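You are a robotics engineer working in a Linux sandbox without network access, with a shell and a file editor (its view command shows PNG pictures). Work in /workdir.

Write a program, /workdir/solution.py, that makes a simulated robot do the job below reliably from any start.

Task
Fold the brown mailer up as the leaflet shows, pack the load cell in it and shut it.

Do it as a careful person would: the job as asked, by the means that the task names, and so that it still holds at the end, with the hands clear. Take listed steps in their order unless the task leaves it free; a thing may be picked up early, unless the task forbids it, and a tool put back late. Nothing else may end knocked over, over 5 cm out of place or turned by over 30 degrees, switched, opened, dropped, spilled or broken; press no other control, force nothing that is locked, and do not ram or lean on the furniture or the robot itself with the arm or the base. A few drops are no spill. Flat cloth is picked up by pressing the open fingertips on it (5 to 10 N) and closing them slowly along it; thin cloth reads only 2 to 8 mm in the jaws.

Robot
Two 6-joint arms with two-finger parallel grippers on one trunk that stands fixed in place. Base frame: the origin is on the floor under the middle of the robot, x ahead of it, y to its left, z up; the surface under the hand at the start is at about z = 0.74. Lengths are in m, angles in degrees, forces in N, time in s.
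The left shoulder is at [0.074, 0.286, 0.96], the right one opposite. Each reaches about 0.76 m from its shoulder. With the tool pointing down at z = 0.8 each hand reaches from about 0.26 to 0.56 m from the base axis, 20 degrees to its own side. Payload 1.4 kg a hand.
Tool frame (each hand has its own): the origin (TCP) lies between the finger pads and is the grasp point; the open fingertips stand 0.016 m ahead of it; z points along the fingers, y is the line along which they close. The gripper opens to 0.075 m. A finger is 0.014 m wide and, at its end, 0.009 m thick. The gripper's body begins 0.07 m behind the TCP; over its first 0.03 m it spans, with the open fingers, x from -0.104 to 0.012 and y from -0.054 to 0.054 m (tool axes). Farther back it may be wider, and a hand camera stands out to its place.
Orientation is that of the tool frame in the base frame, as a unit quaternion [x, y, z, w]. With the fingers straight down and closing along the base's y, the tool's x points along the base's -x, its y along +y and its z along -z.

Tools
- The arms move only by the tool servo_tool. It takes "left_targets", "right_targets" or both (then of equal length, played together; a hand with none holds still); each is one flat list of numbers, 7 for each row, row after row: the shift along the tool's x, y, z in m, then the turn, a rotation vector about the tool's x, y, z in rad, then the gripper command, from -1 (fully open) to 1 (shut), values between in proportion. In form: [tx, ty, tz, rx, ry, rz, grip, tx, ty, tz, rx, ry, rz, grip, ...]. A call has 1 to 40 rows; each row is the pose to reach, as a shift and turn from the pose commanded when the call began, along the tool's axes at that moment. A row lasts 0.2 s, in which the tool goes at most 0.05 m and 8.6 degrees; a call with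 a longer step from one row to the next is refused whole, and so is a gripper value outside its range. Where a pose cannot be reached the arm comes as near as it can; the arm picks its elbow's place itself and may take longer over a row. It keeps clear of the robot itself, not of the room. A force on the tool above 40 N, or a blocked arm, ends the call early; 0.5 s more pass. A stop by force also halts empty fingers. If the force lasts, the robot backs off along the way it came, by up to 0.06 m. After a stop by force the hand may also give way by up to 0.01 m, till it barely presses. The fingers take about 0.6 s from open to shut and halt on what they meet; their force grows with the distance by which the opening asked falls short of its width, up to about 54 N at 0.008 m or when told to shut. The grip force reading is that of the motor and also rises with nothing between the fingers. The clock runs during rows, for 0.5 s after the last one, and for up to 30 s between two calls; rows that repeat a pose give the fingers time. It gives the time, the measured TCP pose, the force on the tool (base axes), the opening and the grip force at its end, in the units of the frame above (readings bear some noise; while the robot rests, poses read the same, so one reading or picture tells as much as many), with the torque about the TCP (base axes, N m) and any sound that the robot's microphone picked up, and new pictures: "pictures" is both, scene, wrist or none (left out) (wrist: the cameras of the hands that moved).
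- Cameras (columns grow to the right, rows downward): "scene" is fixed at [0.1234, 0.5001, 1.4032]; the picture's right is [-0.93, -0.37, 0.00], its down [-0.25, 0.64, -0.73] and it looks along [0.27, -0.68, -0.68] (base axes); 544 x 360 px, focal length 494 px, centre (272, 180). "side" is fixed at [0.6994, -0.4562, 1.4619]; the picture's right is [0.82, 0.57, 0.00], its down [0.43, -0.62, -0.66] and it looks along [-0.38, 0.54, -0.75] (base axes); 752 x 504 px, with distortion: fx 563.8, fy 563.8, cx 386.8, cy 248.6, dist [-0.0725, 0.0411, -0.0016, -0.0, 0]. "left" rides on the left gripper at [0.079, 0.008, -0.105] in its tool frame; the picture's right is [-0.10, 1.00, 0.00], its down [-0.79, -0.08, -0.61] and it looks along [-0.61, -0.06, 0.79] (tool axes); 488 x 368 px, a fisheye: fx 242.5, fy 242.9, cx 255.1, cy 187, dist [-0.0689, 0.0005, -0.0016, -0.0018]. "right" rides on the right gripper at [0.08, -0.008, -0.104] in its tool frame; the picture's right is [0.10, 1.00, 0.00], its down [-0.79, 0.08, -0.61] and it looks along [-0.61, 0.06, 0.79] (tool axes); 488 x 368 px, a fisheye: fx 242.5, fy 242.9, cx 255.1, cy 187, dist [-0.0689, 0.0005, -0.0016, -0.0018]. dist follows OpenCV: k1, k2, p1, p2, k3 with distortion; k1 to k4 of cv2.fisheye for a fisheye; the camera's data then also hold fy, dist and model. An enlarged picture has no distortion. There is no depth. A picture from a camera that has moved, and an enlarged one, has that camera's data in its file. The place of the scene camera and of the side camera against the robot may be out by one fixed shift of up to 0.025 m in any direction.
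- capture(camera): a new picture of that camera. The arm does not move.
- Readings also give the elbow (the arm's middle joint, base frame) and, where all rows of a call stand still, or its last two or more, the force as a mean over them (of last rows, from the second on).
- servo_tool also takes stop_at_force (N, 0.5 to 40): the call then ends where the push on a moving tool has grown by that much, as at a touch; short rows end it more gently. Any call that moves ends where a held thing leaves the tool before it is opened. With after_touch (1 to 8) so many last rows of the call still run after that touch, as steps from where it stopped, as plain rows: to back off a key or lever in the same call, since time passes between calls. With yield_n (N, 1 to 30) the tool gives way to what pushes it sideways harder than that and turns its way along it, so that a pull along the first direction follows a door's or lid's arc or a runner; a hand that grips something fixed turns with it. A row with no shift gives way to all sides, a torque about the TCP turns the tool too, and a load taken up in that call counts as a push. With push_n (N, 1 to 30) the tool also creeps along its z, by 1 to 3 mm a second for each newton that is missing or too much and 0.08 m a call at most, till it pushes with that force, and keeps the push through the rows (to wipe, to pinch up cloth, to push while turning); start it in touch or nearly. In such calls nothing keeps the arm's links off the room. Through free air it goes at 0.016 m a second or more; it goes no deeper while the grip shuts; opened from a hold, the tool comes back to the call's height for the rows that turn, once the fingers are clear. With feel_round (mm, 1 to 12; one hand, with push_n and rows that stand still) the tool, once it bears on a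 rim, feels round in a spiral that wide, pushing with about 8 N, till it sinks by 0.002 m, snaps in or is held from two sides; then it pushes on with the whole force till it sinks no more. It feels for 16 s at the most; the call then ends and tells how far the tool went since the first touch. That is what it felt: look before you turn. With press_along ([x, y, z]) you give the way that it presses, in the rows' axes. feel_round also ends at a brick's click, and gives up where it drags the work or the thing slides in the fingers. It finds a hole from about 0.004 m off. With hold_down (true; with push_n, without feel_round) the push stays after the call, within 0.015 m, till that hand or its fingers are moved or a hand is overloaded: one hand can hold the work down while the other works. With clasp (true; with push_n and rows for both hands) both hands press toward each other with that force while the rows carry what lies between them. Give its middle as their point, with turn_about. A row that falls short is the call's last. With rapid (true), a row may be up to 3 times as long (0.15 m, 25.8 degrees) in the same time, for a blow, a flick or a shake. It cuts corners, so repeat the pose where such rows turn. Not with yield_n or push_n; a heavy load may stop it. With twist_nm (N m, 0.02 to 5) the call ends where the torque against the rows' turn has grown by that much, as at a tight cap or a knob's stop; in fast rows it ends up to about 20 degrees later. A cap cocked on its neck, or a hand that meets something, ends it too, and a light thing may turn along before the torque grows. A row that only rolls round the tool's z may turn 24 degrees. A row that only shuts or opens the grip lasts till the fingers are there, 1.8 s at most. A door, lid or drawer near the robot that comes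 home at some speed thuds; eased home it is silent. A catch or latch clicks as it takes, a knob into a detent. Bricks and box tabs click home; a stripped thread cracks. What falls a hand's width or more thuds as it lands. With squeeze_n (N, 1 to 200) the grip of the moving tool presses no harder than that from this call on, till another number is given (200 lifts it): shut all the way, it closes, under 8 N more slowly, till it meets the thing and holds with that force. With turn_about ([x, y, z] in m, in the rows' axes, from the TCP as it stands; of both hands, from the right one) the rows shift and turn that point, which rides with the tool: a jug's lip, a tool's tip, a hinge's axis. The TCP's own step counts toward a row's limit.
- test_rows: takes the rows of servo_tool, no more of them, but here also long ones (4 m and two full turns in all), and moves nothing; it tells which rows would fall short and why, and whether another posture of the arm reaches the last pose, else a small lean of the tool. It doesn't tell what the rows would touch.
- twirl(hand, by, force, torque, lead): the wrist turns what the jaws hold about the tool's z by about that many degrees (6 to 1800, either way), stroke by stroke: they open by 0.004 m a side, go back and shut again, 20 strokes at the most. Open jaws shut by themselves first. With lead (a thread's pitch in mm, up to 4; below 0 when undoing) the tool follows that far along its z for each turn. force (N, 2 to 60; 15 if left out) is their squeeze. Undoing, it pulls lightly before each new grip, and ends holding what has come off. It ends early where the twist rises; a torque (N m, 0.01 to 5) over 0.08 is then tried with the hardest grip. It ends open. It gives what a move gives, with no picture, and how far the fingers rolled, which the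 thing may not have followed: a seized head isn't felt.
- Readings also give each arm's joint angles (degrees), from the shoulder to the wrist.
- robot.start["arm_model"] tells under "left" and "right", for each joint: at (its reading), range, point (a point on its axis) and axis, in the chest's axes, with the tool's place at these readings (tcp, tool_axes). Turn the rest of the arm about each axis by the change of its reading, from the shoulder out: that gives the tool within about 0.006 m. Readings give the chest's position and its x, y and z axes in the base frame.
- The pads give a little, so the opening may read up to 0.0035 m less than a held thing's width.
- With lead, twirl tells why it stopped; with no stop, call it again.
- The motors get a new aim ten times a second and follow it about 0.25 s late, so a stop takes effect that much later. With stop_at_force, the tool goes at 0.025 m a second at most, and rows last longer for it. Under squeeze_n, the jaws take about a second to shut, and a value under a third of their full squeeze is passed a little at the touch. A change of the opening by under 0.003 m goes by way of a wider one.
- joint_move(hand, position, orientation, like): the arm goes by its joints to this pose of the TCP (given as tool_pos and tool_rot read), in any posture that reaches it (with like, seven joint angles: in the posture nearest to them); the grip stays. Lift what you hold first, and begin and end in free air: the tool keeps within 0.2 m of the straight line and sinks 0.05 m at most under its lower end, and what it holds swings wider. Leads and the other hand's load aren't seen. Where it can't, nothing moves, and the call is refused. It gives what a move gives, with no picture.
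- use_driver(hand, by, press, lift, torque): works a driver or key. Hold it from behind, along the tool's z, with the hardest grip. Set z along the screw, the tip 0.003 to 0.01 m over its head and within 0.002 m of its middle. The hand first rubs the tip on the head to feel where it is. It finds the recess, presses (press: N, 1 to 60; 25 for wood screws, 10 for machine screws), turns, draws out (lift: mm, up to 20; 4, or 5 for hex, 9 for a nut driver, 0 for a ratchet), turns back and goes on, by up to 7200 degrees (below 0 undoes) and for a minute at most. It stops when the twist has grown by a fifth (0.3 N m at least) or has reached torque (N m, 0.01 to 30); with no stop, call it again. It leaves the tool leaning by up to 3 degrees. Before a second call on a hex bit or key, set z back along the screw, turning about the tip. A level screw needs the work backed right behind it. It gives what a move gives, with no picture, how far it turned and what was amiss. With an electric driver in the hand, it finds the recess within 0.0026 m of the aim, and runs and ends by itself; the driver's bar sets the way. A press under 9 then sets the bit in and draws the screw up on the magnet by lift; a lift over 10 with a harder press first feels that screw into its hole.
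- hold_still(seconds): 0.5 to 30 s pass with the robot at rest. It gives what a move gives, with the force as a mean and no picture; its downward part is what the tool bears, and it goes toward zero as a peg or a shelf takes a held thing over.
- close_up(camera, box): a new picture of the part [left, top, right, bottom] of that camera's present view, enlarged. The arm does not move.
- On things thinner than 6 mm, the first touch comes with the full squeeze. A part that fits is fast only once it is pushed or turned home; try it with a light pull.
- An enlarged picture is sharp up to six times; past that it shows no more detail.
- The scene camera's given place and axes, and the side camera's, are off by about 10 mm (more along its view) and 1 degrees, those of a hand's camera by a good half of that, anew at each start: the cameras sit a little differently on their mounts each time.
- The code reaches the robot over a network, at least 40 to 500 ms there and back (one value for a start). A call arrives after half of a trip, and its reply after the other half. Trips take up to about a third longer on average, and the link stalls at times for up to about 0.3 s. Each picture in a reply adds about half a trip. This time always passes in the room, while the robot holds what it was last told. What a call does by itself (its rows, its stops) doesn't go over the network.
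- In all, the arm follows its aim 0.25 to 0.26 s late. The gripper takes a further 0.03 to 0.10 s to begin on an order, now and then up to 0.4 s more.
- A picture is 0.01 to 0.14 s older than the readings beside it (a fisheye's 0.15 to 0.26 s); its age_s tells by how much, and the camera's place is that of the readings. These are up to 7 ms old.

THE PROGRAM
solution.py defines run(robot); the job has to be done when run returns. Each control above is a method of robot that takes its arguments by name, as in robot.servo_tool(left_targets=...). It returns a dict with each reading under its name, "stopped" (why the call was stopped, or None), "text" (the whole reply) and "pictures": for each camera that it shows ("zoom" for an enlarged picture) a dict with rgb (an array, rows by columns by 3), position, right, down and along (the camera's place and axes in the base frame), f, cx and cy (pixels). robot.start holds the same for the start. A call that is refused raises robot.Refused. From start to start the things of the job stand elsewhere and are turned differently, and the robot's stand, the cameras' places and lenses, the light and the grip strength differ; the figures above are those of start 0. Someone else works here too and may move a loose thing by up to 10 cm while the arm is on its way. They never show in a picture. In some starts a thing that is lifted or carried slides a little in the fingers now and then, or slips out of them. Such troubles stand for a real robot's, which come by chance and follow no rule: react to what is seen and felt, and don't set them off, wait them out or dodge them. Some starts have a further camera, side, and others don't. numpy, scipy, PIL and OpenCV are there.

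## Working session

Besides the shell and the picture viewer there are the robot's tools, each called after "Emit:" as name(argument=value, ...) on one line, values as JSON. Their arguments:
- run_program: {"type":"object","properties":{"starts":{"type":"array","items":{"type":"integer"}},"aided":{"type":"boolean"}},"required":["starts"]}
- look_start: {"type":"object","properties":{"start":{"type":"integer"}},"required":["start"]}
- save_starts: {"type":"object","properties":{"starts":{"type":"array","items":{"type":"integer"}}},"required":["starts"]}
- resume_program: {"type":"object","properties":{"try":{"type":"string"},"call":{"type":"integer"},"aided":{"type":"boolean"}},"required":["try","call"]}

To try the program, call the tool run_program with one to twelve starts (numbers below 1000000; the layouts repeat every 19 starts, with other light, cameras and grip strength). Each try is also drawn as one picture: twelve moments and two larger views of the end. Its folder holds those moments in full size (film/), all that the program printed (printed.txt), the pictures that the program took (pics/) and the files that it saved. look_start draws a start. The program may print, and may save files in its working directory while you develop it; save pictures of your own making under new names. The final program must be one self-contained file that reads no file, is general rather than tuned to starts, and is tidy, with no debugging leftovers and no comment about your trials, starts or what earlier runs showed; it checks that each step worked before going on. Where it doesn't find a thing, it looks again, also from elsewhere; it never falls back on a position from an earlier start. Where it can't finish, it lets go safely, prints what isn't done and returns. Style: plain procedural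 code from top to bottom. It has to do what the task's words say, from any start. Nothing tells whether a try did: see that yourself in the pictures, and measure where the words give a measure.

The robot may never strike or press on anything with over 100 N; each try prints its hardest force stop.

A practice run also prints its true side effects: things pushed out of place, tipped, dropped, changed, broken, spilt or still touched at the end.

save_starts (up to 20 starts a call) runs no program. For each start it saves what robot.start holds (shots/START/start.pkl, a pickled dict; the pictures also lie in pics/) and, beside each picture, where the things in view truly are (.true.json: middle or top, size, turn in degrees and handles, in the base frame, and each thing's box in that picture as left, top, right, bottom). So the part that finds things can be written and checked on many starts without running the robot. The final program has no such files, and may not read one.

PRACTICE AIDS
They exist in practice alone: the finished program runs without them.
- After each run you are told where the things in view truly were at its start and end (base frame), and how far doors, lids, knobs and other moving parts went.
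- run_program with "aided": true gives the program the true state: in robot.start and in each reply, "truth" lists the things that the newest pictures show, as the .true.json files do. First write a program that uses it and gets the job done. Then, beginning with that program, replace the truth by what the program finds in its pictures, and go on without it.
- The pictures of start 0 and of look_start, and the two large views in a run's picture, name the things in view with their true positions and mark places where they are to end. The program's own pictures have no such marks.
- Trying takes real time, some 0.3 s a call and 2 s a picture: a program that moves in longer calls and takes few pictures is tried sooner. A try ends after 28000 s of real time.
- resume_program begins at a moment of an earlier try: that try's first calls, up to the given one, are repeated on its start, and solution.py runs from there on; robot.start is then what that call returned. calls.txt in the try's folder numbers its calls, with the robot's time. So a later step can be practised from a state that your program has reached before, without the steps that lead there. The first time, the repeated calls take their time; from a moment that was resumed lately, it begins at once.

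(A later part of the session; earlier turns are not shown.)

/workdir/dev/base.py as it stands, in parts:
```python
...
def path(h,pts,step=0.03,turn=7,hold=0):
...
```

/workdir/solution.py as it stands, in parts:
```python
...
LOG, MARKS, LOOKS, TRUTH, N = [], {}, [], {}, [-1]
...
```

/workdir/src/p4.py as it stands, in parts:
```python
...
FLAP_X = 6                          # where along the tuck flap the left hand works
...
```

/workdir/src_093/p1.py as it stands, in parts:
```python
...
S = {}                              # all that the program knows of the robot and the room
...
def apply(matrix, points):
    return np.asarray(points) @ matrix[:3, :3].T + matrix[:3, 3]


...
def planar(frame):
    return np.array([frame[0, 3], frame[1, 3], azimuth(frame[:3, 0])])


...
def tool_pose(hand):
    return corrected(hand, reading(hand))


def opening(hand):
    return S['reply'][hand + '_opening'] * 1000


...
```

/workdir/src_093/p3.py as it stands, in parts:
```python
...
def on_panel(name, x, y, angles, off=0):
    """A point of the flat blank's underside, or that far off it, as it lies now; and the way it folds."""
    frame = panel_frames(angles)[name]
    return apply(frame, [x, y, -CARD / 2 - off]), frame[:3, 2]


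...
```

```bash
cd /workdir; for s in 87 93 95 104; do echo "#### $s"; grep -E '^(==|>>|FAILED|CRASH|DONE)' runs/093_start$s/out.txt | tail -n 22; done
```

```text
#### 87
== 0 find the blank call 0 t 0.0 
== 1 calibrate the arms call 10 t 10.8 
== 2 set the load cell aside call 39 t 70.2 {'tape': -196, 'near': 164, 'left': 272, 'far': 564}
== 3 raise the front wall call 55 t 107.1 
== 4 raise the back wall call 89 t 174.7 
== 5 turn the mailer to face the robot call 128 t 275.3 
== 6 fold the left ears in call 154 t 331.2 
== 7 fold the right ears in call 174 t 379.7 
== 8 raise the right side wall call 196 t 425.8 
== 9 roll the side walls over call 210 t 453.4 
== 10 pack the load cell call 296 t 616.3 
== 11 shut the lid call 314 t 654.9 
>> 418 Trying to shut the lid: the lid does not stay shut.
>> 449 Trying to shut the lid: the mailer cannot be made out.
>> 488 Trying to shut the lid: the mailer cannot be made out.
>> 517 Trying to shut the lid: the right wing did not fold.
>> 593 Trying to shut the lid: the lid does not stay shut.
>> 623 Trying to shut the lid: the mailer cannot be made out.
FAILED 11
#### 93
== 0 find the blank call 0 t 0.0 
== 1 calibrate the arms call 10 t 9.3 
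== 2 set the load cell aside call 39 t 67.6 {'tape': -36, 'near': 244, 'left': 424, 'far': 668}
== 3 raise the front wall call 43 t 82.4 
== 4 raise the back wall call 86 t 159.2 
== 5 turn the mailer to face the robot call 135 t 275.2 
== 6 fold the left ears in call 148 t 305.0 
== 7 fold the right ears in call 168 t 353.2 
== 8 raise the right side wall call 190 t 400.1 
== 9 roll the side walls over call 202 t 424.5 
== 10 pack the load cell call 319 t 642.8 
== 11 shut the lid call 337 t 683.4 
>> 429 Trying to shut the lid: the tuck flap slips out of the fingers.
>> 488 Trying to shut the lid: the tuck flap slips out of the fingers.
>> 550 Trying to shut the lid: the tuck flap slips out of the fingers.
>> 603 Trying to shut the lid: the tuck flap slips out of the fingers.
>> 656 Trying to shut the lid: the tuck flap slips out of the fingers.
>> 709 Trying to shut the lid: the tuck flap slips out of the fingers.
FAILED 11
#### 95
== 0 find the blank call 0 t 0.0 
== 1 calibrate the arms call 10 t 10.9 
== 2 set the load cell aside call 39 t 72.3 {'tape': -244, 'near': 148, 'left': 220, 'far': 616}
== 3 raise the front wall call 55 t 109.8 
== 4 raise the back wall call 112 t 244.5 
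== 5 turn the mailer to face the robot call 151 t 342.9 
== 6 fold the left ears in call 177 t 400.0 
== 7 fold the right ears in call 197 t 448.8 
== 8 raise the right side wall call 219 t 494.3 
== 9 roll the side walls over call 231 t 518.0 
>> 340 Trying to roll the side walls over: the left hand missed the front wall.
== 10 pack the load cell call 348 t 727.9 
== 11 shut the lid call 366 t 764.5 
>> 449 Trying to shut the lid: the tuck flap slips out of the fingers.
>> 503 Trying to shut the lid: the tuck flap slips out of the fingers.
>> 560 Trying to shut the lid: the tuck flap slips out of the fingers.
>> 613 Trying to shut the lid: the tuck flap slips out of the fingers.
>> 666 Trying to shut the lid: the tuck flap slips out of the fingers.
>> 719 Trying to shut the lid: the tuck flap slips out of the fingers.
FAILED 11
#### 104
== 0 find the blank call 0 t 0.0 
== 1 calibrate the arms call 10 t 11.1 
== 2 set the load cell aside call 39 t 71.1 {'tape': -244, 'near': 164, 'left': 224, 'far': 556}
== 3 raise the front wall call 55 t 107.0 
== 4 raise the back wall call 98 t 217.7 
== 5 turn the mailer to face the robot call 137 t 311.3 
== 6 fold the left ears in call 163 t 368.1 
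== 7 fold the right ears in call 183 t 416.5 
== 8 raise the right side wall call 205 t 461.4 
== 9 roll the side walls over call 219 t 488.8 
>> 322 Trying to roll the side walls over: the left hand missed the front wall.
>> 337 Trying to roll the side walls over: the left hand missed the front wall.
>> 352 Trying to roll the side walls over: the left hand missed the front wall.
== 10 pack the load cell call 360 t 757.0 
== 11 shut the lid call 378 t 796.6 
>> 463 Trying to shut the lid: the tuck flap slips out of the fingers.
>> 517 Trying to shut the lid: the tuck flap slips out of the fingers.
>> 577 Trying to shut the lid: the tuck flap slips out of the fingers.
>> 642 Trying to shut the lid: the lid does not stay shut.
>> 703 Trying to shut the lid: the lid does not stay shut.
>> 710 Trying to shut the lid: the left hand cannot reach.
FAILED 11
```

```bash
cd /workdir; sed -n 700,1060p src/p4.py
```

```text
    x, y, _ = apply(inv(S['mailer']), [*S['cell'], TABLE])
    return abs(x) < 45 and abs(y) < 22


def pack_cell():
    """Stand the cell in the middle of the tray."""
    if not cell_is_packed():
        route = apply(S['mailer'], [(165, -10, 20), (135, -10, 72), (0, -4, 72), (0, 4, 55), (0, 4, CARD)])
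        carry_cell('right', route - TABLE * Z, planar(S['mailer'])[2] + np.array([-90, -82, -75, -60, -45]))
        if not cell_is_packed():
            raise Trouble('the load cell is not in the tray')


# ---------------------------------------------------------------- the lid

FLAP_X = 6                          # where along the tuck flap the left hand works
LID_TILT = 28                       # the lid's lean at which it makes an upright vee with the bent flap
VEE_GAP = 30                        # bends the flap enough to pass the front wall, yet leaves it its spring
SPRUNG_LIDS = ({'lid': 52, 'flap': 55}, {'lid': 55, 'flap': 0})


def lid_swing():
    """How far the lid has come from lying flat behind the tray; 180 is shut."""
    return S['angles']['back'] + S['angles']['lid']


def wing_spot(angles):
    """Where along the lid a hand works on a wing: farther out, as the lid comes down over the side wall."""
    return np.interp(angles['back'] + angles['lid'], [105, 140], [135, 151])


def curl_key(name, angles, along, turn, radius, angle, gap, off=0):
    """The leading finger behind a wing or the flap that is bent this far, and the way to push it on."""
    point, out, fold = crease(name, angles, along)
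    way = cos(angle) * fold - sin(angle) * out
    place = point + radius * (cos(angle) * out + sin(angle) * fold) - (CARD / 2 + off) * way
    return vary(key(place, turn, tip(turn, way, gap, fold), gap), way=way)


def clamp_key(hand, angles, gap=0, depth=12, off=-CARD):
    """Fingers astride the lid and its doubled wing, the rear one that far behind the lid."""
    turn = wing_turn(hand, angles)
    point, out, fold = crease('wing' + TAG[hand], angles, wing_spot(angles))
    return key(point - depth * out - (CARD / 2 + off) * fold, turn,
               (0, -np.sign(turn[:, 1] @ fold) * gap / 2, END[2]), gap)


def fold_wing(hand, squeeze, steady):
    """Curl a wing right over, and squeeze it flat on the lid."""
    s, name, angles = SIDE[hand], 'wing' + TAG[hand], dict(S['angles'])
    turn, along, rest = wing_turn(hand, angles), wing_spot(angles), np.clip(angles[name], 0, 90)

    def at(angle, off=0):
        gap = np.interp(angle, [15, 70, 130], [0, 44, 38])
        return curl_key(name, angles, along, turn, np.interp(along, [135, 151], [31, 25]), angle, gap, off)

    travel(hand, vary(at(rest, 14), (s * 55, 0, 50)))
    move(hand, vary(at(rest, 14), (s * 30, 0, 5)), at(rest, 14), step=15, hold=1)
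    expect(30, **{name: 90})
    keys = [at(angle) for angle in range(10, 131, 20) if angle > rest]
    if press_through(hand, keys, (2, 3.2, 4.2, 5.2, 6.2), steady) > 15:
        expect(40, **{name: 40})
        raise Trouble(f'the {hand} wing did not bend')
    move_both({hand: vary(clamp_key(hand, angles, 20, 30, 0), push=-2 * s * X), OTHER[hand]: steady}, step=8, hold=1)
    settle(hand, clamp_key(hand, angles, 13), X, step=6)
    move(hand, clamp_key(hand, angles), hold=2, squeeze_n=squeeze)
    if not 1.5 < opening(hand) < 9:
        expect(40, **{name: 50})
        raise Trouble(f'the {hand} wing did not fold')
    expect(3, **{name: 170})


def leave_wing(hand):
    """Open the fingers where they are, let the doubled wing spring out of them, and draw them away."""
    clamp = clamp_key(hand, S['angles'])
    error = fingertips(hand, clamp['point']) - clamp['place']
    clamp, clear = vary(clamp, error), vary(clamp_key(hand, S['angles'], 52, off=4), error)
    move(hand, clamp, step=10, hold=1)
    move(hand, vary(clamp, gap=12), hold=1, squeeze_n=200)
    move(hand, clear, step=4, hold=1)
    expect(20, **{'wing' + TAG[hand]: 97})
    move(hand, vary(clear, SIDE[hand] * 70 * X), step=12)
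    move(hand, vary(clear, (SIDE[hand] * 90, 0, 70)))


def turn_lid(back, lid):
    """Bring the lid to these angles with the right hand, which clamps it; gives the key that holds it there."""
    stages = np.linspace((S['angles']['back'], S['angles']['lid']), (back, lid), 5)
    keys = [vary(clamp_key('right', {'back': back, 'lid': lid}), push=-2 * Z) for back, lid in stages]
    clamp = vary(keys[-1], push=Y / 2 - 7 * Z)
    expect(8, back=back, lid=lid)
    move('right', *keys[1:], clamp, step=8, turn=4, hold=1)
    return clamp


def fold_right_wing():
    """Fold this wing and keep hold of it, while the left hand steadies the lid, or else the left wall."""
    if S['angles']['wingR'] > 130:
        expect(20, wingR=100)
    park('right')
    look('left')
    by_lid = S['angles']['wingL'] < 70
    if by_lid:
        steady = lid_key('left', S['angles'], force=5)
        grip_lid('left')
    else:
        steady = key((-73.5, -20, 50.5), side_turn('left', 35, 15), push=-10 * Z)
        travel('left', backed(steady, 50, 30))
        move('left', backed(steady, 15), eased(steady), step=12)
    move('left', steady, step=10)
    look('right', 5)
    fold_wing('right', 50, steady)
    clamp = turn_lid(min(S['angles']['back'], 88), min(S['angles']['lid'], 5))
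    if by_lid:
        leave_lid('left', steady)
    else:
        move('left', eased(steady), backed(steady, 50, 30), step=15)
    return clamp


def fold_left_wing(steady):
    look('left', 5)
    if S['angles']['wingL'] < 75:
        fold_wing('left', 15, steady)
        leave_wing('left')
        look('left', 5)
    if S['angles']['wingL'] < 75:
        raise Trouble('the left wing does not stay in')


def flap_turn(forwards):
    return rx(forwards) @ lean(180, 180, 30)


def rear_tip(turn, gap):
    """The lowest corner on the inside of the finger that is farther from the robot."""
    return tip(turn, -Z) * X + [0, np.sign(turn[1, 1]) * gap / 2, END[2]]


def lid_top_key(lid, forwards, gap, force, back=90):
    """The rear finger on the lid and the front one beyond the flap's crease, the hand bearing down."""
    turn = flap_turn(forwards)
    place, _ = on_panel('lid', FLAP_X, 152, {'back': back, 'lid': lid})
    return key(place, turn, rear_tip(turn, gap), gap, -force * Z)


def height_over(k):
    return fingertips('left', k['point'])[2] - k['place'][2]


def fold_flap():
    """Curl the flap over while the right hand holds the lid, and pinch the two so that it cannot spring back."""
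    clamp = turn_lid(90, LID_TILT)
    look('left', 5)
    angles = dict(S['angles'])
    S['back upright'] = angles['back'] > 82

    def at(angle, off=0):
        turn, gap = flap_turn(np.interp(angle, [0, 90], [20, 0])), np.interp(angle, [0, 55], [0, 48])
        return curl_key('flap', angles, FLAP_X, turn, 34, angle, gap, off)

    rest = max(angles['flap'], -15)
    pinch = lid_top_key(angles['lid'], 0, VEE_GAP, 3.5, angles['back'])
    travel('left', vary(at(rest, 14), (0, 5, 65)))
    expect(30, flap=55)
    for last in (101, 107, 113):
        move('left', at(rest, 14), step=15, hold=1)
        keys = [at(angle) for angle in (8, 22, 38, 55, 72, 88, last) if angle > min(rest, 95)]
        forces = (2, 4) * int(rest < 30) + (5.5, 6.5, 7.5, 8.5)
        if press_through('left', keys, forces, clamp) > 10:
            raise Trouble('the tuck flap did not bend')
        play({'left': [(S['aim']['left'], VEE_GAP)] * 3}, squeeze_n=30)
        move_both({'left': pinch, 'right': clamp}, step=8, hold=1)
        if height_over(pinch) < 3.5:
            break
        rest = 54
    else:
        raise Trouble('the tuck flap slips out of the fingers')
    if height_over(pinch) > 0.3:
        move('left', vary(pinch, gap=VEE_GAP - 3.3), hold=1)


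def tuck_flap_in():
    """Swing the lid down, the hand turning with it, till the flap is behind the front wall; then let the flap go."""
    expect(8, front=82, back=90)
    for gap in S['gap']['left'] - np.array([0, 4.5]):
        keys = [lid_top_key(lid, lid - LID_TILT, gap, 3.5) for lid in (38, 48, 58, 69)]
        move('left', *keys, step=6, turn=3, hold=1)
        if height_over(keys[-1]) < 7:
            break
        move('left', *keys[2::-1], step=6, turn=3, hold=1)
    else:
        move('left', vary(keys[0], gap=60), eased(keys[0], 30 * Z, gap=60), step=8, squeeze_n=200)
        expect(20, lid=35, flap=60)
        raise Trouble('the tuck flap catches on the front wall')
    expect(14, lid=92, flap=86)
    suspect(*SPRUNG_LIDS)
    for force in (4.5, 6, 8):
        if height_over(keys[-1]) > 3:
            move('left', vary(keys[-1], push=-force * Z), hold=1)
    move('left', lid_top_key(71, 26, 36, 4), lid_top_key(72, 14, 46, 4), lid_top_key(74, 0, 60, 4),
         step=8, turn=4, hold=1, squeeze_n=200)


def astride_key(spot, slack, push=(0, 0, 0)):
    """The rear finger on the shut lid at (x, y, lean), the other one so far before the upright front wall."""
    x, y, forwards = spot
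    turn, gap = flap_turn(forwards), (y + 45.4) / cos(forwards) + slack
    return key((x, y, 48.5), turn, rear_tip(turn, gap), gap, push)


def draw_front_in(spot):
    """With one finger holding the lid down, draw the front wall upright with the other; then let go."""
    move('left', astride_key(spot, 23, -8 * Z), step=8, turn=4, hold=1)
    for slack in (8, 2, -2, -6):
        move('left', astride_key(spot, slack, (0, 2, -8)), hold=1, squeeze_n=14)
    wait(5)
    move('left', astride_key(spot, 18, -6 * Z), hold=1, squeeze_n=200)
    k = astride_key(spot, 18)
    move('left', k, vary(k, 20 * Z), vary(k, (-30, 0, 75)), step=10)
    expect(8, front=86)
    look('left')


def shut_lid():
    """Fold the wings and the flap, swing the lid down so that they enter the tray, and press it home."""
    if lid_swing() > 120:
        look('left')
    if lid_swing() < 155:
        fold_left_wing(fold_right_wing())
        fold_flap()
        leave_wing('right')
        park('right')
        tuck_flap_in()
    else:
        travel('left', vary(lid_top_key(74, 0, 60, 0), 50 * Z))
        expect(14, lid=92)
        suspect(*SPRUNG_LIDS)
    move('left', *[lid_top_key(lid, 0, 60, force) for lid, force in ((82, 4), (90, 5), (90, 10))], step=6, hold=3)
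    draw_front_in((FLAP_X, -15, 26))
    if lid_swing() < 172:
        raise Trouble('the lid does not stay shut')


def square_front():
    """Where the front wall still leans out, draw it in again beside its notch; the lid has to stay shut."""
    look('left')
    for _ in range(2):
        if S['angles']['front'] < 84 and lid_swing() > 172:
            k = astride_key((-28, 2, 12), 23)
            travel('left', vary(k, 70 * Z))
            move('left', vary(k, 25 * Z), hold=1)
            move('left', k, step=8)
            suspect(*SPRUNG_LIDS)
            draw_front_in((-28, 2, 12))
    if lid_swing() < 172:
        shut_lid()


# ---------------------------------------------------------------- the job

STEPS = (
    ('find the blank', survey),
    ('calibrate the arms', calibrate),
    ('set the load cell aside', set_cell_aside),
    ('raise the front wall', raise_front_wall),
    ('raise the back wall', raise_back_wall),
    ('turn the mailer to face the robot', carry_to_bench),
    ('fold the left ears in', lambda: fold_ears('left')),
    ('fold the right ears in', lambda: fold_ears('right')),
    ('raise the right side wall', raise_right_side),
    ('roll the side walls over', close_sides),
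    ('pack the load cell', pack_cell),
    ('shut the lid', shut_lid),
    ('square the front wall', square_front))


def begin(robot):
    pictures = robot.start['pictures']
    S.clear()
    S.update(robot=robot, reply=robot.start, clicked=False, unheard={}, holds={}, adrift=set())
    S.update(mailer=None, angles=dict.fromkeys(PANELS, 0), unsure={}, maybe=())
    S['back upright'] = True
    S['aim'] = {hand: reading(hand) for hand in HANDS}
    S['gap'] = {hand: opening(hand) for hand in HANDS}
    S['offsets'] = {hand: np.zeros(6) for hand in HANDS}
    S['gains'] = {hand: white_balance(pictures[hand]) for hand in HANDS}
    S['mounts'] = S['stated mounts'] = {hand: inv(reading(hand)) @ stated_camera(pictures[hand]) for hand in HANDS}


def attempt(name, step):
    for _ in range(6):
        try:
            step()
            return True
        except Trouble as trouble:
            print(f'Trying to {name}: {trouble}.')
            stand_back()
    return False


def run(robot):
    begin(robot)
    for index, (name, step) in enumerate(STEPS):
        if not attempt(name, step):
            print('Not done: ' + '; '.join(name for name, _ in STEPS[index:]) + '.')
            return
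    stand_back()
    print('The mailer is folded, packed and shut.' if S['back upright'] else 'Not done: the back wall leans out.')
```

```bash
cd /workdir; for s in 93 95 104; do echo "#### $s"; awk '/== 11/{f=1} f' runs/093_start$s/out.txt | cut -c1-260 | head -n 14; done; cat dev/fw.py
```

```text
#### 93
== 11 shut the lid call 337 t 683.4 
  340 look l [424 218 -89]  front=87/-99 back=89/-99 q 0.91
  347 look r [439 220 -88]  front=88/-99 back=87/-99 q 0.97
  367 look l [431 215 -89]  front=87/-99 back=87/-99 lid=2/-99 wingR=170/-99 q 0.93
  390 look l [433 217 -91]  front=87/-99 back=86/-99 wingL=98/-99 q 0.93
  393 look l [435 210 -94]  front=86/-99 back=92/-99 lid=20/-99 q 0.90
>> 429 Trying to shut the lid: the tuck flap slips out of the fingers.
  442 look l [422 213 -93]  front=87/-99 back=93/-99 flap=11/-99 wingR=99/-99 q 0.65 0.83
  447 look r [423 214 -93]  front=87/-99 back=93/-99 q 0.99
  459 look l [422 208 -96]  front=86/-99 back=88/-99 lid=6/-99 wingR=170/-99 q 0.96
  462 look l [422 203 -99]  front=85/-99 back=91/-99 lid=28/-99 q 0.93
>> 488 Trying to shut the lid: the tuck flap slips out of the fingers.
  501 look l [ 425  203 -103]  front=86/-99 back=88/-99 flap=1/-99 wingR=87/-99 q 0.77 0.78
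  506 look r [ 424  202 -102]  front=88/-99 back=90/-99 q 0.98
#### 95
== 11 shut the lid call 366 t 764.5 
  369 look l [445  38 -89]  front=80/-99 back=84/-99 q 0.93
  376 look r [454  43 -89]  front=79/-99 back=84/-99 q 0.88
  395 look l [451  37 -90]  front=78/-99 back=84/-99 lid=4/-99 wingR=170/-99 q 0.92
  417 look l [451  37 -90]  front=80/-99 back=84/-99 wingL=99/-99 q 0.95
  420 look l [449  27 -93]  front=76/-99 back=92/-99 lid=22/-99 q 0.84
>> 449 Trying to shut the lid: the tuck flap slips out of the fingers.
  460 look l [447  25 -96]  front=76/-99 back=88/-99 flap=63/-99 wingR=92/-99 q 0.82
  465 look r [445  30 -96]  front=80/-99 back=90/-99 q 0.84
  476 look l [442  20 -99]  front=77/-99 back=89/-99 lid=2/-99 wingR=170/-99 q 0.92
  481 look l [ 440    7 -104]  front=77/-99 back=89/-99 lid=27/-99 q 0.76 0.89
>> 503 Trying to shut the lid: the tuck flap slips out of the fingers.
  516 look l [ 439    5 -108]  front=79/-99 back=83/-99 flap=64/-99 wingR=86/-99 q 0.64 0.77
  523 look r [ 438   10 -108]  front=79/-99 back=91/-99 q 0.72 0.90
#### 104
== 11 shut the lid call 378 t 796.6 
  381 look l [451  36 -94]  front=86/-99 back=87/-99 q 0.85
  388 look r [464  32 -95]  front=85/-99 back=87/-99 q 0.88
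  407 look l [458  34 -97]  front=85/-99 back=86/-99 lid=3/-99 wingR=170/-99 q 0.89
  430 look l [460  34 -97]  front=85/-99 back=85/-99 wingL=97/-99 q 0.93
  433 look l [ 464   32 -101]  front=87/-99 back=91/-99 lid=25/-99 q 0.90
>> 463 Trying to shut the lid: the tuck flap slips out of the fingers.
  476 look l [ 465   31 -106]  front=87/-99 back=88/-99 flap=61/-99 wingR=97/-99 q 0.50 0.26 0.86
  481 look r [ 462   29 -107]  front=88/-99 back=90/-99 q 0.88
  493 look l [ 461   32 -110]  front=86/-99 back=87/-99 lid=7/-99 wingR=168/-99 q 0.88
  496 look l [ 462   29 -113]  front=84/-99 back=88/-99 lid=29/-99 q 0.96
>> 517 Trying to shut the lid: the tuck flap slips out of the fingers.
  530 look l [ 463   31 -119]  front=87/-99 back=83/-99 flap=63/-99 wingR=98/-99 q 0.66 0.89
  535 look r [ 462   28 -120]  front=87/-99 back=87/-99 q 0.82
import sys,glob,pickle
exec(open('/workdir/dev/ld.py').read())
for spec in sys.argv[1:]:
    r,a,b,*H=spec.split(':');LOG=pickle.load(open(rundir(r)+'/log.pkl','rb'));print('##',r)
    for i,e in enumerate(LOG[:-1]):
        if not int(a)<=e[0]<=int(b) or 'left_tool_pos' not in e[2] or e[1][-1] in('snapshot','park','set_aim','stand_back'): continue
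        S.update(e[4]);S['reply']=e[2];aim=LOG[i+1][3]
        h={'l':'left','r':'right'}[H[0]] if H else min(HANDS,key=lambda h:reading(h)[2,3])
        q=inverse(h,reading(h))[0];tau=STIFFNESS*np.radians(inverse(h,aim[h])[0]-q);J=jacobian(h,q,END);W=np.diag(1/np.sqrt(STIFFNESS))
        F=S['mailer'][:3,:3].T@np.linalg.lstsq(W@J.T,W@tau,rcond=None)[0]
        T=inv(S['mailer'])@tool_pose(h);g=opening(h);tips=apply(T,[[0,-g/2-4,17.5],[0,g/2+4,17.5]]);tips=tips[tips[:,1].argsort()]
        print(e[0],e[1][-1][:6],h[0],*tips,'g%.1f'%g,'Fest',F,'read',S['mailer'][:3,:3].T@np.array(e[2][h+'_wrist_force']),*(['q',q] if len(H)>1 else []),'STOP' if e[2]['stopped'] else '')
```

```bash
cd /workdir; python3 dev/fw.py 93.93:385:430:l | cut -c1-200
```

```text
## 93.93
385 leave_ l [-49.  37. 111.] [-49.  57. 111.] g12.0 Fest [ 1.  0. -1.] read [ 0. -3. -1.] 
386 leave_ l [-49.   5. 116.] [-48.  66. 118.] g52.4 Fest [ 1. -1. -3.] read [0. 2. 0.] 
387 leave_ l [-114.    7.  118.] [-117.   67.  121.] g52.4 Fest [ 1. -1. -3.] read [ 2. -4. -1.] 
388 leave_ l [-132.    3.  181.] [-137.   63.  186.] g52.4 Fest [ 0. -1. -2.] read [ 2. -3. -2.] 
391 turn_l l [  1. -67. 173.] [-52.  -4. 183.] g74.9 Fest [ 0.  0. -4.] read [-0.  2.  1.] 
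394 fold_f l [  5.  22. 247.] [  4.  29. 250.] g0.0 Fest [ 2.  2. -5.] read [ 1. -3. -1.] 
395 fold_f l [  5.  22. 184.] [  5.  29. 187.] g0.0 Fest [ 2.  3. -6.] read [-1.  2.  2.] 
396 press_ l [  8.  -9. 165.] [  7.   4. 169.] g5.8 Fest [ 1.  1. -4.] read [-1.  2. -0.] 
397 press_ l [  9. -13. 165.] [  8.  13. 173.] g19.2 Fest [ 2.  1. -6.] read [-1. -1. -0.] 
398 press_ l [  9. -13. 161.] [  9.  27. 170.] g32.8 Fest [ 2.  1. -6.] read [-1.  2. -0.] 
399 press_ l [  9. -16. 159.] [  9.  24. 167.] g32.8 Fest [ 2.  0. -7.] read [-1.  1.  2.] 
400 press_ l [  9. -19. 157.] [  9.  20. 165.] g32.5 Fest [ 2. -0. -8.] read [0. 2. 3.] 
401 press_ l [  9. -18. 151.] [  9.  37. 160.] g48.0 Fest [  2.   1. -10.] read [ 0. -3.  4.] 
402 press_ l [  9. -18. 150.] [  9.  37. 159.] g48.0 Fest [  2.   1. -11.] read [-1.  1.  4.] 
403 press_ l [  9. -19. 150.] [  9.  36. 159.] g48.0 Fest [  2.   1. -11.] read [0. 1. 6.] 
404 press_ l [  9. -22. 148.] [  9.  34. 157.] g47.9 Fest [  2.   1. -12.] read [-0.  1.  7.] 
405 press_ l [  9.  -8. 139.] [  9.  48. 148.] g48.1 Fest [  1.   1. -11.] read [1. 0. 5.] 
406 press_ l [  8.   5. 123.] [  8.  60. 131.] g48.1 Fest [ 1.  1. -7.] read [ 0. -2.  1.] 
407 press_ l [  6.  19. 118.] [  6.  74. 128.] g48.4 Fest [ 1.  1. -6.] read [-0. -1.  0.] 
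408 fold_f l [  5.  28. 119.] [  6.  66. 126.] g30.1 Fest [ 1.  1. -6.] read [ 0. -2.  1.] 
409 fold_f l [  7.   8. 116.] [  7.  46. 120.] g30.1 Fest [ 1. -2. -6.] read [0. 9. 1.] 
410 fold_f l [ 10. -10. 165.] [ 10.  44. 176.] g47.1 Fest [ 1.  1. -4.] read [-0. -6. -2.] 
411 press_ l [  9. -18. 151.] [  9.  37. 160.] g47.7 Fest [  2.   1. -10.] read [-1.  0.  4.] 
412 press_ l [  9. -18. 149.] [  9.  36. 158.] g47.7 Fest [  2.   1. -10.] read [-0.  1.  5.] 
413 press_ l [  9. -20. 148.] [  9.  35. 157.] g47.7 Fest [  2.   1. -11.] read [ 1. -2.  5.] 
414 press_ l [  9. -21. 147.] [  9.  34. 155.] g47.7 Fest [  2.   1. -11.] read [-0. -1.  6.] 
415 press_ l [  9.  -8. 137.] [  9.  47. 145.] g47.7 Fest [  1.   1. -10.] read [-0. -1.  4.] 
416 press_ l [  6.   3. 123.] [  7.  59. 130.] g48.0 Fest [ 1.  1. -7.] read [ 0. -3.  0.] 
417 press_ l [  5.  26. 117.] [  6.  81. 128.] g48.0 Fest [ 1.  2. -6.] read [ 1. -8. -1.] 
418 fold_f l [  5.  37. 119.] [  6.  74. 127.] g29.9 Fest [ 1.  1. -5.] read [ 0. -0.  0.] 
419 fold_f l [  7.   6. 115.] [  8.  44. 118.] g30.1 Fest [ 1. -2. -5.] read [0. 0. 1.] 
420 fold_f l [ 10. -10. 166.] [ 10.  44. 176.] g47.6 Fest [ 1.  1. -4.] read [-1.  1.  0.] 
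421 press_ l [ 10. -18. 152.] [ 10.  36. 161.] g47.5 Fest [  2.   1. -10.] read [-0.  0.  4.] 
422 press_ l [ 10. -19. 151.] [ 10.  36. 160.] g47.5 Fest [  2.   1. -11.] read [-0.  1.  5.] 
423 press_ l [ 10. -21. 150.] [ 10.  34. 158.] g47.5 Fest [  2.   1. -11.] read [0. 1. 6.] 
424 press_ l [  9. -22. 148.] [  8.  32. 156.] g46.9 Fest [  2.   1. -12.] read [ 0. -4.  4.] 
425 press_ l [  9.  -9. 137.] [  9.  46. 145.] g47.5 Fest [  1.   1. -10.] read [ 1. -1.  5.] 
426 press_ l [  6.   4. 120.] [  7.  59. 127.] g47.6 Fest [ 1.  1. -6.] read [-0. -3. -0.] 
427 press_ l [  6.  37. 119.] [  7.  91. 131.] g47.6 Fest [ 1.  1. -6.] read [-0.  2.  0.] 
428 fold_f l [  6.  46. 120.] [  7.  83. 129.] g29.9 Fest [ 1.  1. -5.] read [ 0. -0.  0.] 
429 fold_f l [  7.   7. 112.] [  8.  44. 115.] g29.8 Fest [ 1. -2. -4.] read [ 1.  3. -1.] 
```

```bash
cd /workdir; cat > /tmp/flap.py <<'EOF'
import sys,glob,pickle
exec(open('/workdir/dev/ld.py').read())
import os
for d in sorted(glob.glob('/workdir/runs/09[13]_start*')):
    try: LOG=pickle.load(open(d+'/log.pkl','rb'))
    except Exception as ex: print(d,ex); continue
    out=[];n=0
    for i,e in enumerate(LOG[:-1]):
        if e[1][-1]!='fold_flap' or 'left_tool_pos' not in e[2]: continue
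        S.update(e[4]);S['reply']=e[2];h='left'
        g=opening(h)
        if not 25<g<34: continue
        T=inv(S['mailer'])@tool_pose(h);tips=apply(T,[[0,-g/2,17.5],[0,g/2,17.5]]);tips=tips[tips[:,1].argsort()]
        A=S['angles']
        place,_=on_panel('lid',FLAP_X,152,{'back':A['back'],'lid':A['lid']})
        if n==0: out.append('M %s back %d lid %d front %d place %s'%(np.round(planar(S['mailer'])),A['back'],A['lid'],A['front'],np.round(place[1:])))
        n+=1
        if n<=4: out.append('%d(%d,%d|%d,%d g%.0f)'%(e[0],*tips[0][1:],*tips[1][1:],g))
    print(os.path.basename(d)[:3],os.path.basename(d)[9:],*out)
EOF
python3 /tmp/flap.py; ls runs/093_start93 | head -30; ls runs/093_start93/pics | tail -n 60 | tr '\n' ' '
```

```text
/workdir/runs/091_start57 [Errno 2] No such file or directory: '/workdir/runs/091_start57/log.pkl'
/workdir/runs/091_start58 [Errno 2] No such file or directory: '/workdir/runs/091_start58/log.pkl'
/workdir/runs/091_start59 [Errno 2] No such file or directory: '/workdir/runs/091_start59/log.pkl'
/workdir/runs/091_start60 [Errno 2] No such file or directory: '/workdir/runs/091_start60/log.pkl'
/workdir/runs/091_start61 [Errno 2] No such file or directory: '/workdir/runs/091_start61/log.pkl'
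/workdir/runs/091_start62 [Errno 2] No such file or directory: '/workdir/runs/091_start62/log.pkl'
/workdir/runs/091_start63 [Errno 2] No such file or directory: '/workdir/runs/091_start63/log.pkl'
/workdir/runs/091_start64 [Errno 2] No such file or directory: '/workdir/runs/091_start64/log.pkl'
/workdir/runs/091_start65 [Errno 2] No such file or directory: '/workdir/runs/091_start65/log.pkl'
/workdir/runs/091_start66 [Errno 2] No such file or directory: '/workdir/runs/091_start66/log.pkl'
/workdir/runs/091_start67 [Errno 2] No such file or directory: '/workdir/runs/091_start67/log.pkl'
/workdir/runs/091_start71 [Errno 2] No such file or directory: '/workdir/runs/091_start71/log.pkl'
calls.txt
film
film.png
log.pkl
look046.jpg
look055.jpg
look064.jpg
look075.jpg
look086.jpg
look089.jpg
look099.jpg
look109.jpg
look112.jpg
look135.jpg
look138.jpg
look148.jpg
look151.jpg
look158.jpg
look168.jpg
look170.jpg
look180.jpg
look190.jpg
look192.jpg
look202.jpg
look204.jpg
look214.jpg
look232.jpg
look267.jpg
look270.jpg
look278.jpg
383_right.json 383_right.png 385_right.json 385_right.png 388_left.json 388_left.png 396_right.json 396_right.png 417_left.json 417_left.png 441_left.json 441_left.png 444_left.json 444_left.png 493_left.json 493_left.png 495_left.json 495_left.png 500_right.json 500_right.png 512_left.json 512_left.png 516_left.json 516_left.png 554_left.json 554_left.png 556_left.json 556_left.png 561_right.json 561_right.png 574_left.json 574_left.png 577_left.json 577_left.png 618_left.json 618_left.png 623_right.json 623_right.png 636_left.json 636_left.png 639_left.json 639_left.png 673_left.json 673_left.png 678_right.json 678_right.png 691_left.json 691_left.png 694_left.json 694_left.png 727_left.json 727_left.png 733_right.json 733_right.png 735_right.json 735_right.png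 746_left.json 746_left.png 749_left.json 749_left.png Traceback (most recent call last):
  File "/tmp/flap.py", line 9, in <module>
    if e[1][-1]!='fold_flap' or 'left_tool_pos' not in e[2]: continue
       ~~~~^^^^
IndexError: list index out of range
```

```bash
cd /workdir; grep -n "def press_through" -A42 src/p3.py; grep -n "def crease" -A16 src/*.py;  grep -n "^def tip" -A14 src/*.py; grep -n "^def lean" -A10 src/*.py; grep -n "def fingertips" -A8 src/*.py
```

```text
217:def press_through(hand, keys, forces, steady=None):
218-    """Go from key to key, pushing harder along each one's way where the hand lags; gives the last lag.
219-
220-    A key for the other hand makes that one steady the work and push the opposite way; less so, if it is blocked.
221-    """
222-    forces, brace = list(forces), 0.8
223-    for k in keys:
224-        while True:
225-            push = forces[0] * k['way']
226-            both = {hand: vary(k, push=k['push'] + push)}
227-            if steady:
228-                both[OTHER[hand]] = vary(steady, push=steady['push'] - push * [brace, brace, 0])
229-            try:
230-                move_both(both, step=12, hold=1)
231-            except Trouble as trouble:
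232-                if not steady or 'blocked' not in str(trouble) or brace < 0.5:
233-                    raise
234-                brace -= 0.2
235-                continue
236-            lag = (k['place'] - fingertips(hand, k['point'])) @ k['way']
237-            if lag < 3 or len(forces) == 1:
238-                break
239-            forces.pop(0)
240-    return lag
241-
242-
243-def travel(hand, k, hold=1, **options):
244-    """Through free air, with all joints turning evenly; the path is raised or bowed out where it lacks room."""
245-    start, goal = S['aim'][hand], command(hand, k)
246-    a, b = inverse(hand, start)[0], inverse(hand, goal)[0]
247-
248-    def along(u, detour):
249-        here = forward(hand, a + u * (b - a)) if u < 1 else goal.copy()
250-        here[2, 3] = max(here[2, 3], start[2, 3] + u * (goal[2, 3] - start[2, 3]))
251-        here[:3, 3] += min(1, 1.5 * sin(180 * u)) * np.array(detour) * [1, -SIDE[hand], 1]
252-        return here
253-
254-    def room(detour):
255-        keys = [key_at(corrected(hand, along(u, detour)), max(k['gap'], S['gap'][hand]))
256-                for u in np.linspace(0.1, 0.9, 9)]
257-        return min(12, *[min(room_beside(hand, there), 2 * leeway(hand, there) - 6) for there in keys])
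258-
259-    detour = DETOURS[0]
src/p4.py:384:def crease_back_wall():
src/p4.py-385-    """While the right hand pins the base, swing the lid over and press the wall well beyond upright."""
src/p4.py-386-    turn, start = lean(180, -90, 40), S['angles']['back']
src/p4.py-387-    press = key((0, -22, CARD), turn, tip(turn, -Z), 0, -20 * Z)
src/p4.py-388-    if start < 15:
src/p4.py-389-        get_under_lid()
src/p4.py-390-    else:
src/p4.py-391-        travel('left', behind_lid(215, start - 8))
src/p4.py-392-        move('left', behind_lid(190, start - 12), behind_lid(149, start - 12))
src/p4.py-393-    travel('right', eased(press, (0, -10, 90)))
src/p4.py-394-    move('right', eased(press, 25 * Z), hold=1)
src/p4.py-395-    move('right', eased(press), press, step=8, hold=1)
src/p4.py-396-    swing = [behind_lid(150.5 - angle / 8, angle) for angle in (12, 25, 40, 55, 70, 85, 100, 112) if angle > start - 12]
src/p4.py-397-    down = [behind_lid(*spot) for spot in ((139, 100), (140, 85), (138, 70), (120, 66), (90, 63), (60, 58), (42, 54))]
src/p4.py-398-    over = [touch('back', 0, 86, {'back': angle}, lean(180, 90, by), force=force) for angle, by, force in
src/p4.py-399-            ((70, 60, 2), (85, 55, 3), (100, 50, 3.5), (110, 45, 4), (120, 40, 4), (128, 35, 4))]
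src/p4.py-400-    flat = [vary(touch('back', 0, 86, {'back': angle}, lean(180, 90, by)), push=np.array([0, -1, -7]))
--
src/p4.py:582:def crease(name, angles, along):
src/p4.py-583-    """A point on a lid panel's crease, the way the unbent panel points from it, and the way it folds."""
src/p4.py-584-    frame = panel_frames({**angles, name: 0})[name]
src/p4.py-585-    _, point, axis, _ = PANELS[name]
src/p4.py-586-    return apply(frame, point + along * abs(axis)), frame[:3, :3] @ np.cross(Z, axis), frame[:3, 2]
src/p4.py-587-
src/p4.py-588-
src/p4.py-589-def wing_turn(hand, angles):
src/p4.py-590-    """Fingers pointing in at a wing and closing across the lid, the hand raised a little along the lid."""
src/p4.py-591-    tilt = 38 if hand == 'left' else 16
src/p4.py-592-    _, out, fold = crease('wing' + TAG[hand], angles, 0)
src/p4.py-593-    up = np.cross(out, fold)
src/p4.py-594-    up *= np.sign(up[2])
src/p4.py-595-    along, down = -out * cos(tilt) - up * sin(tilt), out * sin(tilt) - up * cos(tilt)
src/p4.py-596-    return np.stack([down, np.cross(along, down), along], 1)
src/p4.py-597-
src/p4.py-598-
src/p3.py:48:def tip(turn, way, gap=0, finger=None):
src/p3.py-49-    """The point of the fingertips that leads that way; with finger, of the finger on that side alone."""
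src/p3.py-50-    x, y, _ = np.tanh(8 * turn.T @ way)
src/p3.py-51-    if finger is None:
src/p3.py-52-        return np.array([7 * x, (gap / 2 + 7.5) * y, END[2]])
src/p3.py-53-    return np.array([7 * x, np.sign(turn[:, 1] @ finger) * (gap / 2 + 3.75) + 3.75 * y, END[2]])
src/p3.py-54-
src/p3.py-55-
src/p3.py-56-def on_panel(name, x, y, angles, off=0):
src/p3.py-57-    """A point of the flat blank's underside, or that far off it, as it lies now; and the way it folds."""
src/p3.py-58-    frame = panel_frames(angles)[name]
src/p3.py-59-    return apply(frame, [x, y, -CARD / 2 - off]), frame[:3, 2]
src/p3.py-60-
src/p3.py-61-
src/p3.py-62-def touch(name, x, y, angles, turn, off=0, force=0, gap=0, finger=None):
src/p3.py:43:def lean(camera, towards, by):
src/p3.py-44-    """Fingers down and the camera at one azimuth; then the hand leant over towards another."""
src/p3.py-45-    return rz(towards) @ ry(by) @ rz(camera - towards) @ rx(180)
src/p3.py-46-
src/p3.py-47-
src/p3.py-48-def tip(turn, way, gap=0, finger=None):
src/p3.py-49-    """The point of the fingertips that leads that way; with finger, of the finger on that side alone."""
src/p3.py-50-    x, y, _ = np.tanh(8 * turn.T @ way)
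src/p3.py-51-    if finger is None:
src/p3.py-52-        return np.array([7 * x, (gap / 2 + 7.5) * y, END[2]])
src/p3.py-53-    return np.array([7 * x, np.sign(turn[:, 1] @ finger) * (gap / 2 + 3.75) + 3.75 * y, END[2]])
src/p3.py:67:def fingertips(hand, point=END):
src/p3.py-68-    return apply(inv(S['mailer']) @ tool_pose(hand), point)
src/p3.py-69-
src/p3.py-70-
src/p3.py-71-def joints_for(hand, k):
src/p3.py-72-    """The joint angles to ask for, so that the soft arm comes to this key and pushes as it says; and their margin."""
src/p3.py-73-    q, margin = inverse(hand, key_pose(k))
src/p3.py-74-    if k['push'].any():
src/p3.py-75-        q = q + np.degrees(jacobian(hand, q, k['point']).T @ k['frame'][:3, :3] @ k['push'] / STIFFNESS)
```

```bash
cd /workdir; sed -i "s/if e\[1\]\[-1\]!='fold_flap'/if not e[1] or e[1][-1]!='fold_flap'/; s/09\[13\]_start/09[023]_start/" /tmp/flap.py; python3 /tmp/flap.py; ls runs | grep -E '^0(8[6-9]|9)' | cut -c1-3 | uniq -c | tr '\n' ' '; ls runs/093_start93/film; ls runs/093_start93/look39*.jpg runs/093_start93/look4*.jpg
```

```text
     10 086      12 087      12 088      12 089       3 090      12 091      12 092      12 093 00_0s.png
01_49s.png
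02_95s.png
03_153s.png
04_216s.png
05_345s.png
06_480s.png
07_694s.png
08_812s.png
09_1005s.png
10_1174s.png
11_1407s.png
runs/093_start93/look390.jpg
runs/093_start93/look393.jpg
runs/093_start93/look442.jpg
runs/093_start93/look447.jpg
runs/093_start93/look459.jpg
runs/093_start93/look462.jpgTraceback (most recent call last):
  File "/tmp/flap.py", line 14, in <module>
    A=S['angles']
      ~^^^^^^^^^^
KeyError: 'angles'
```

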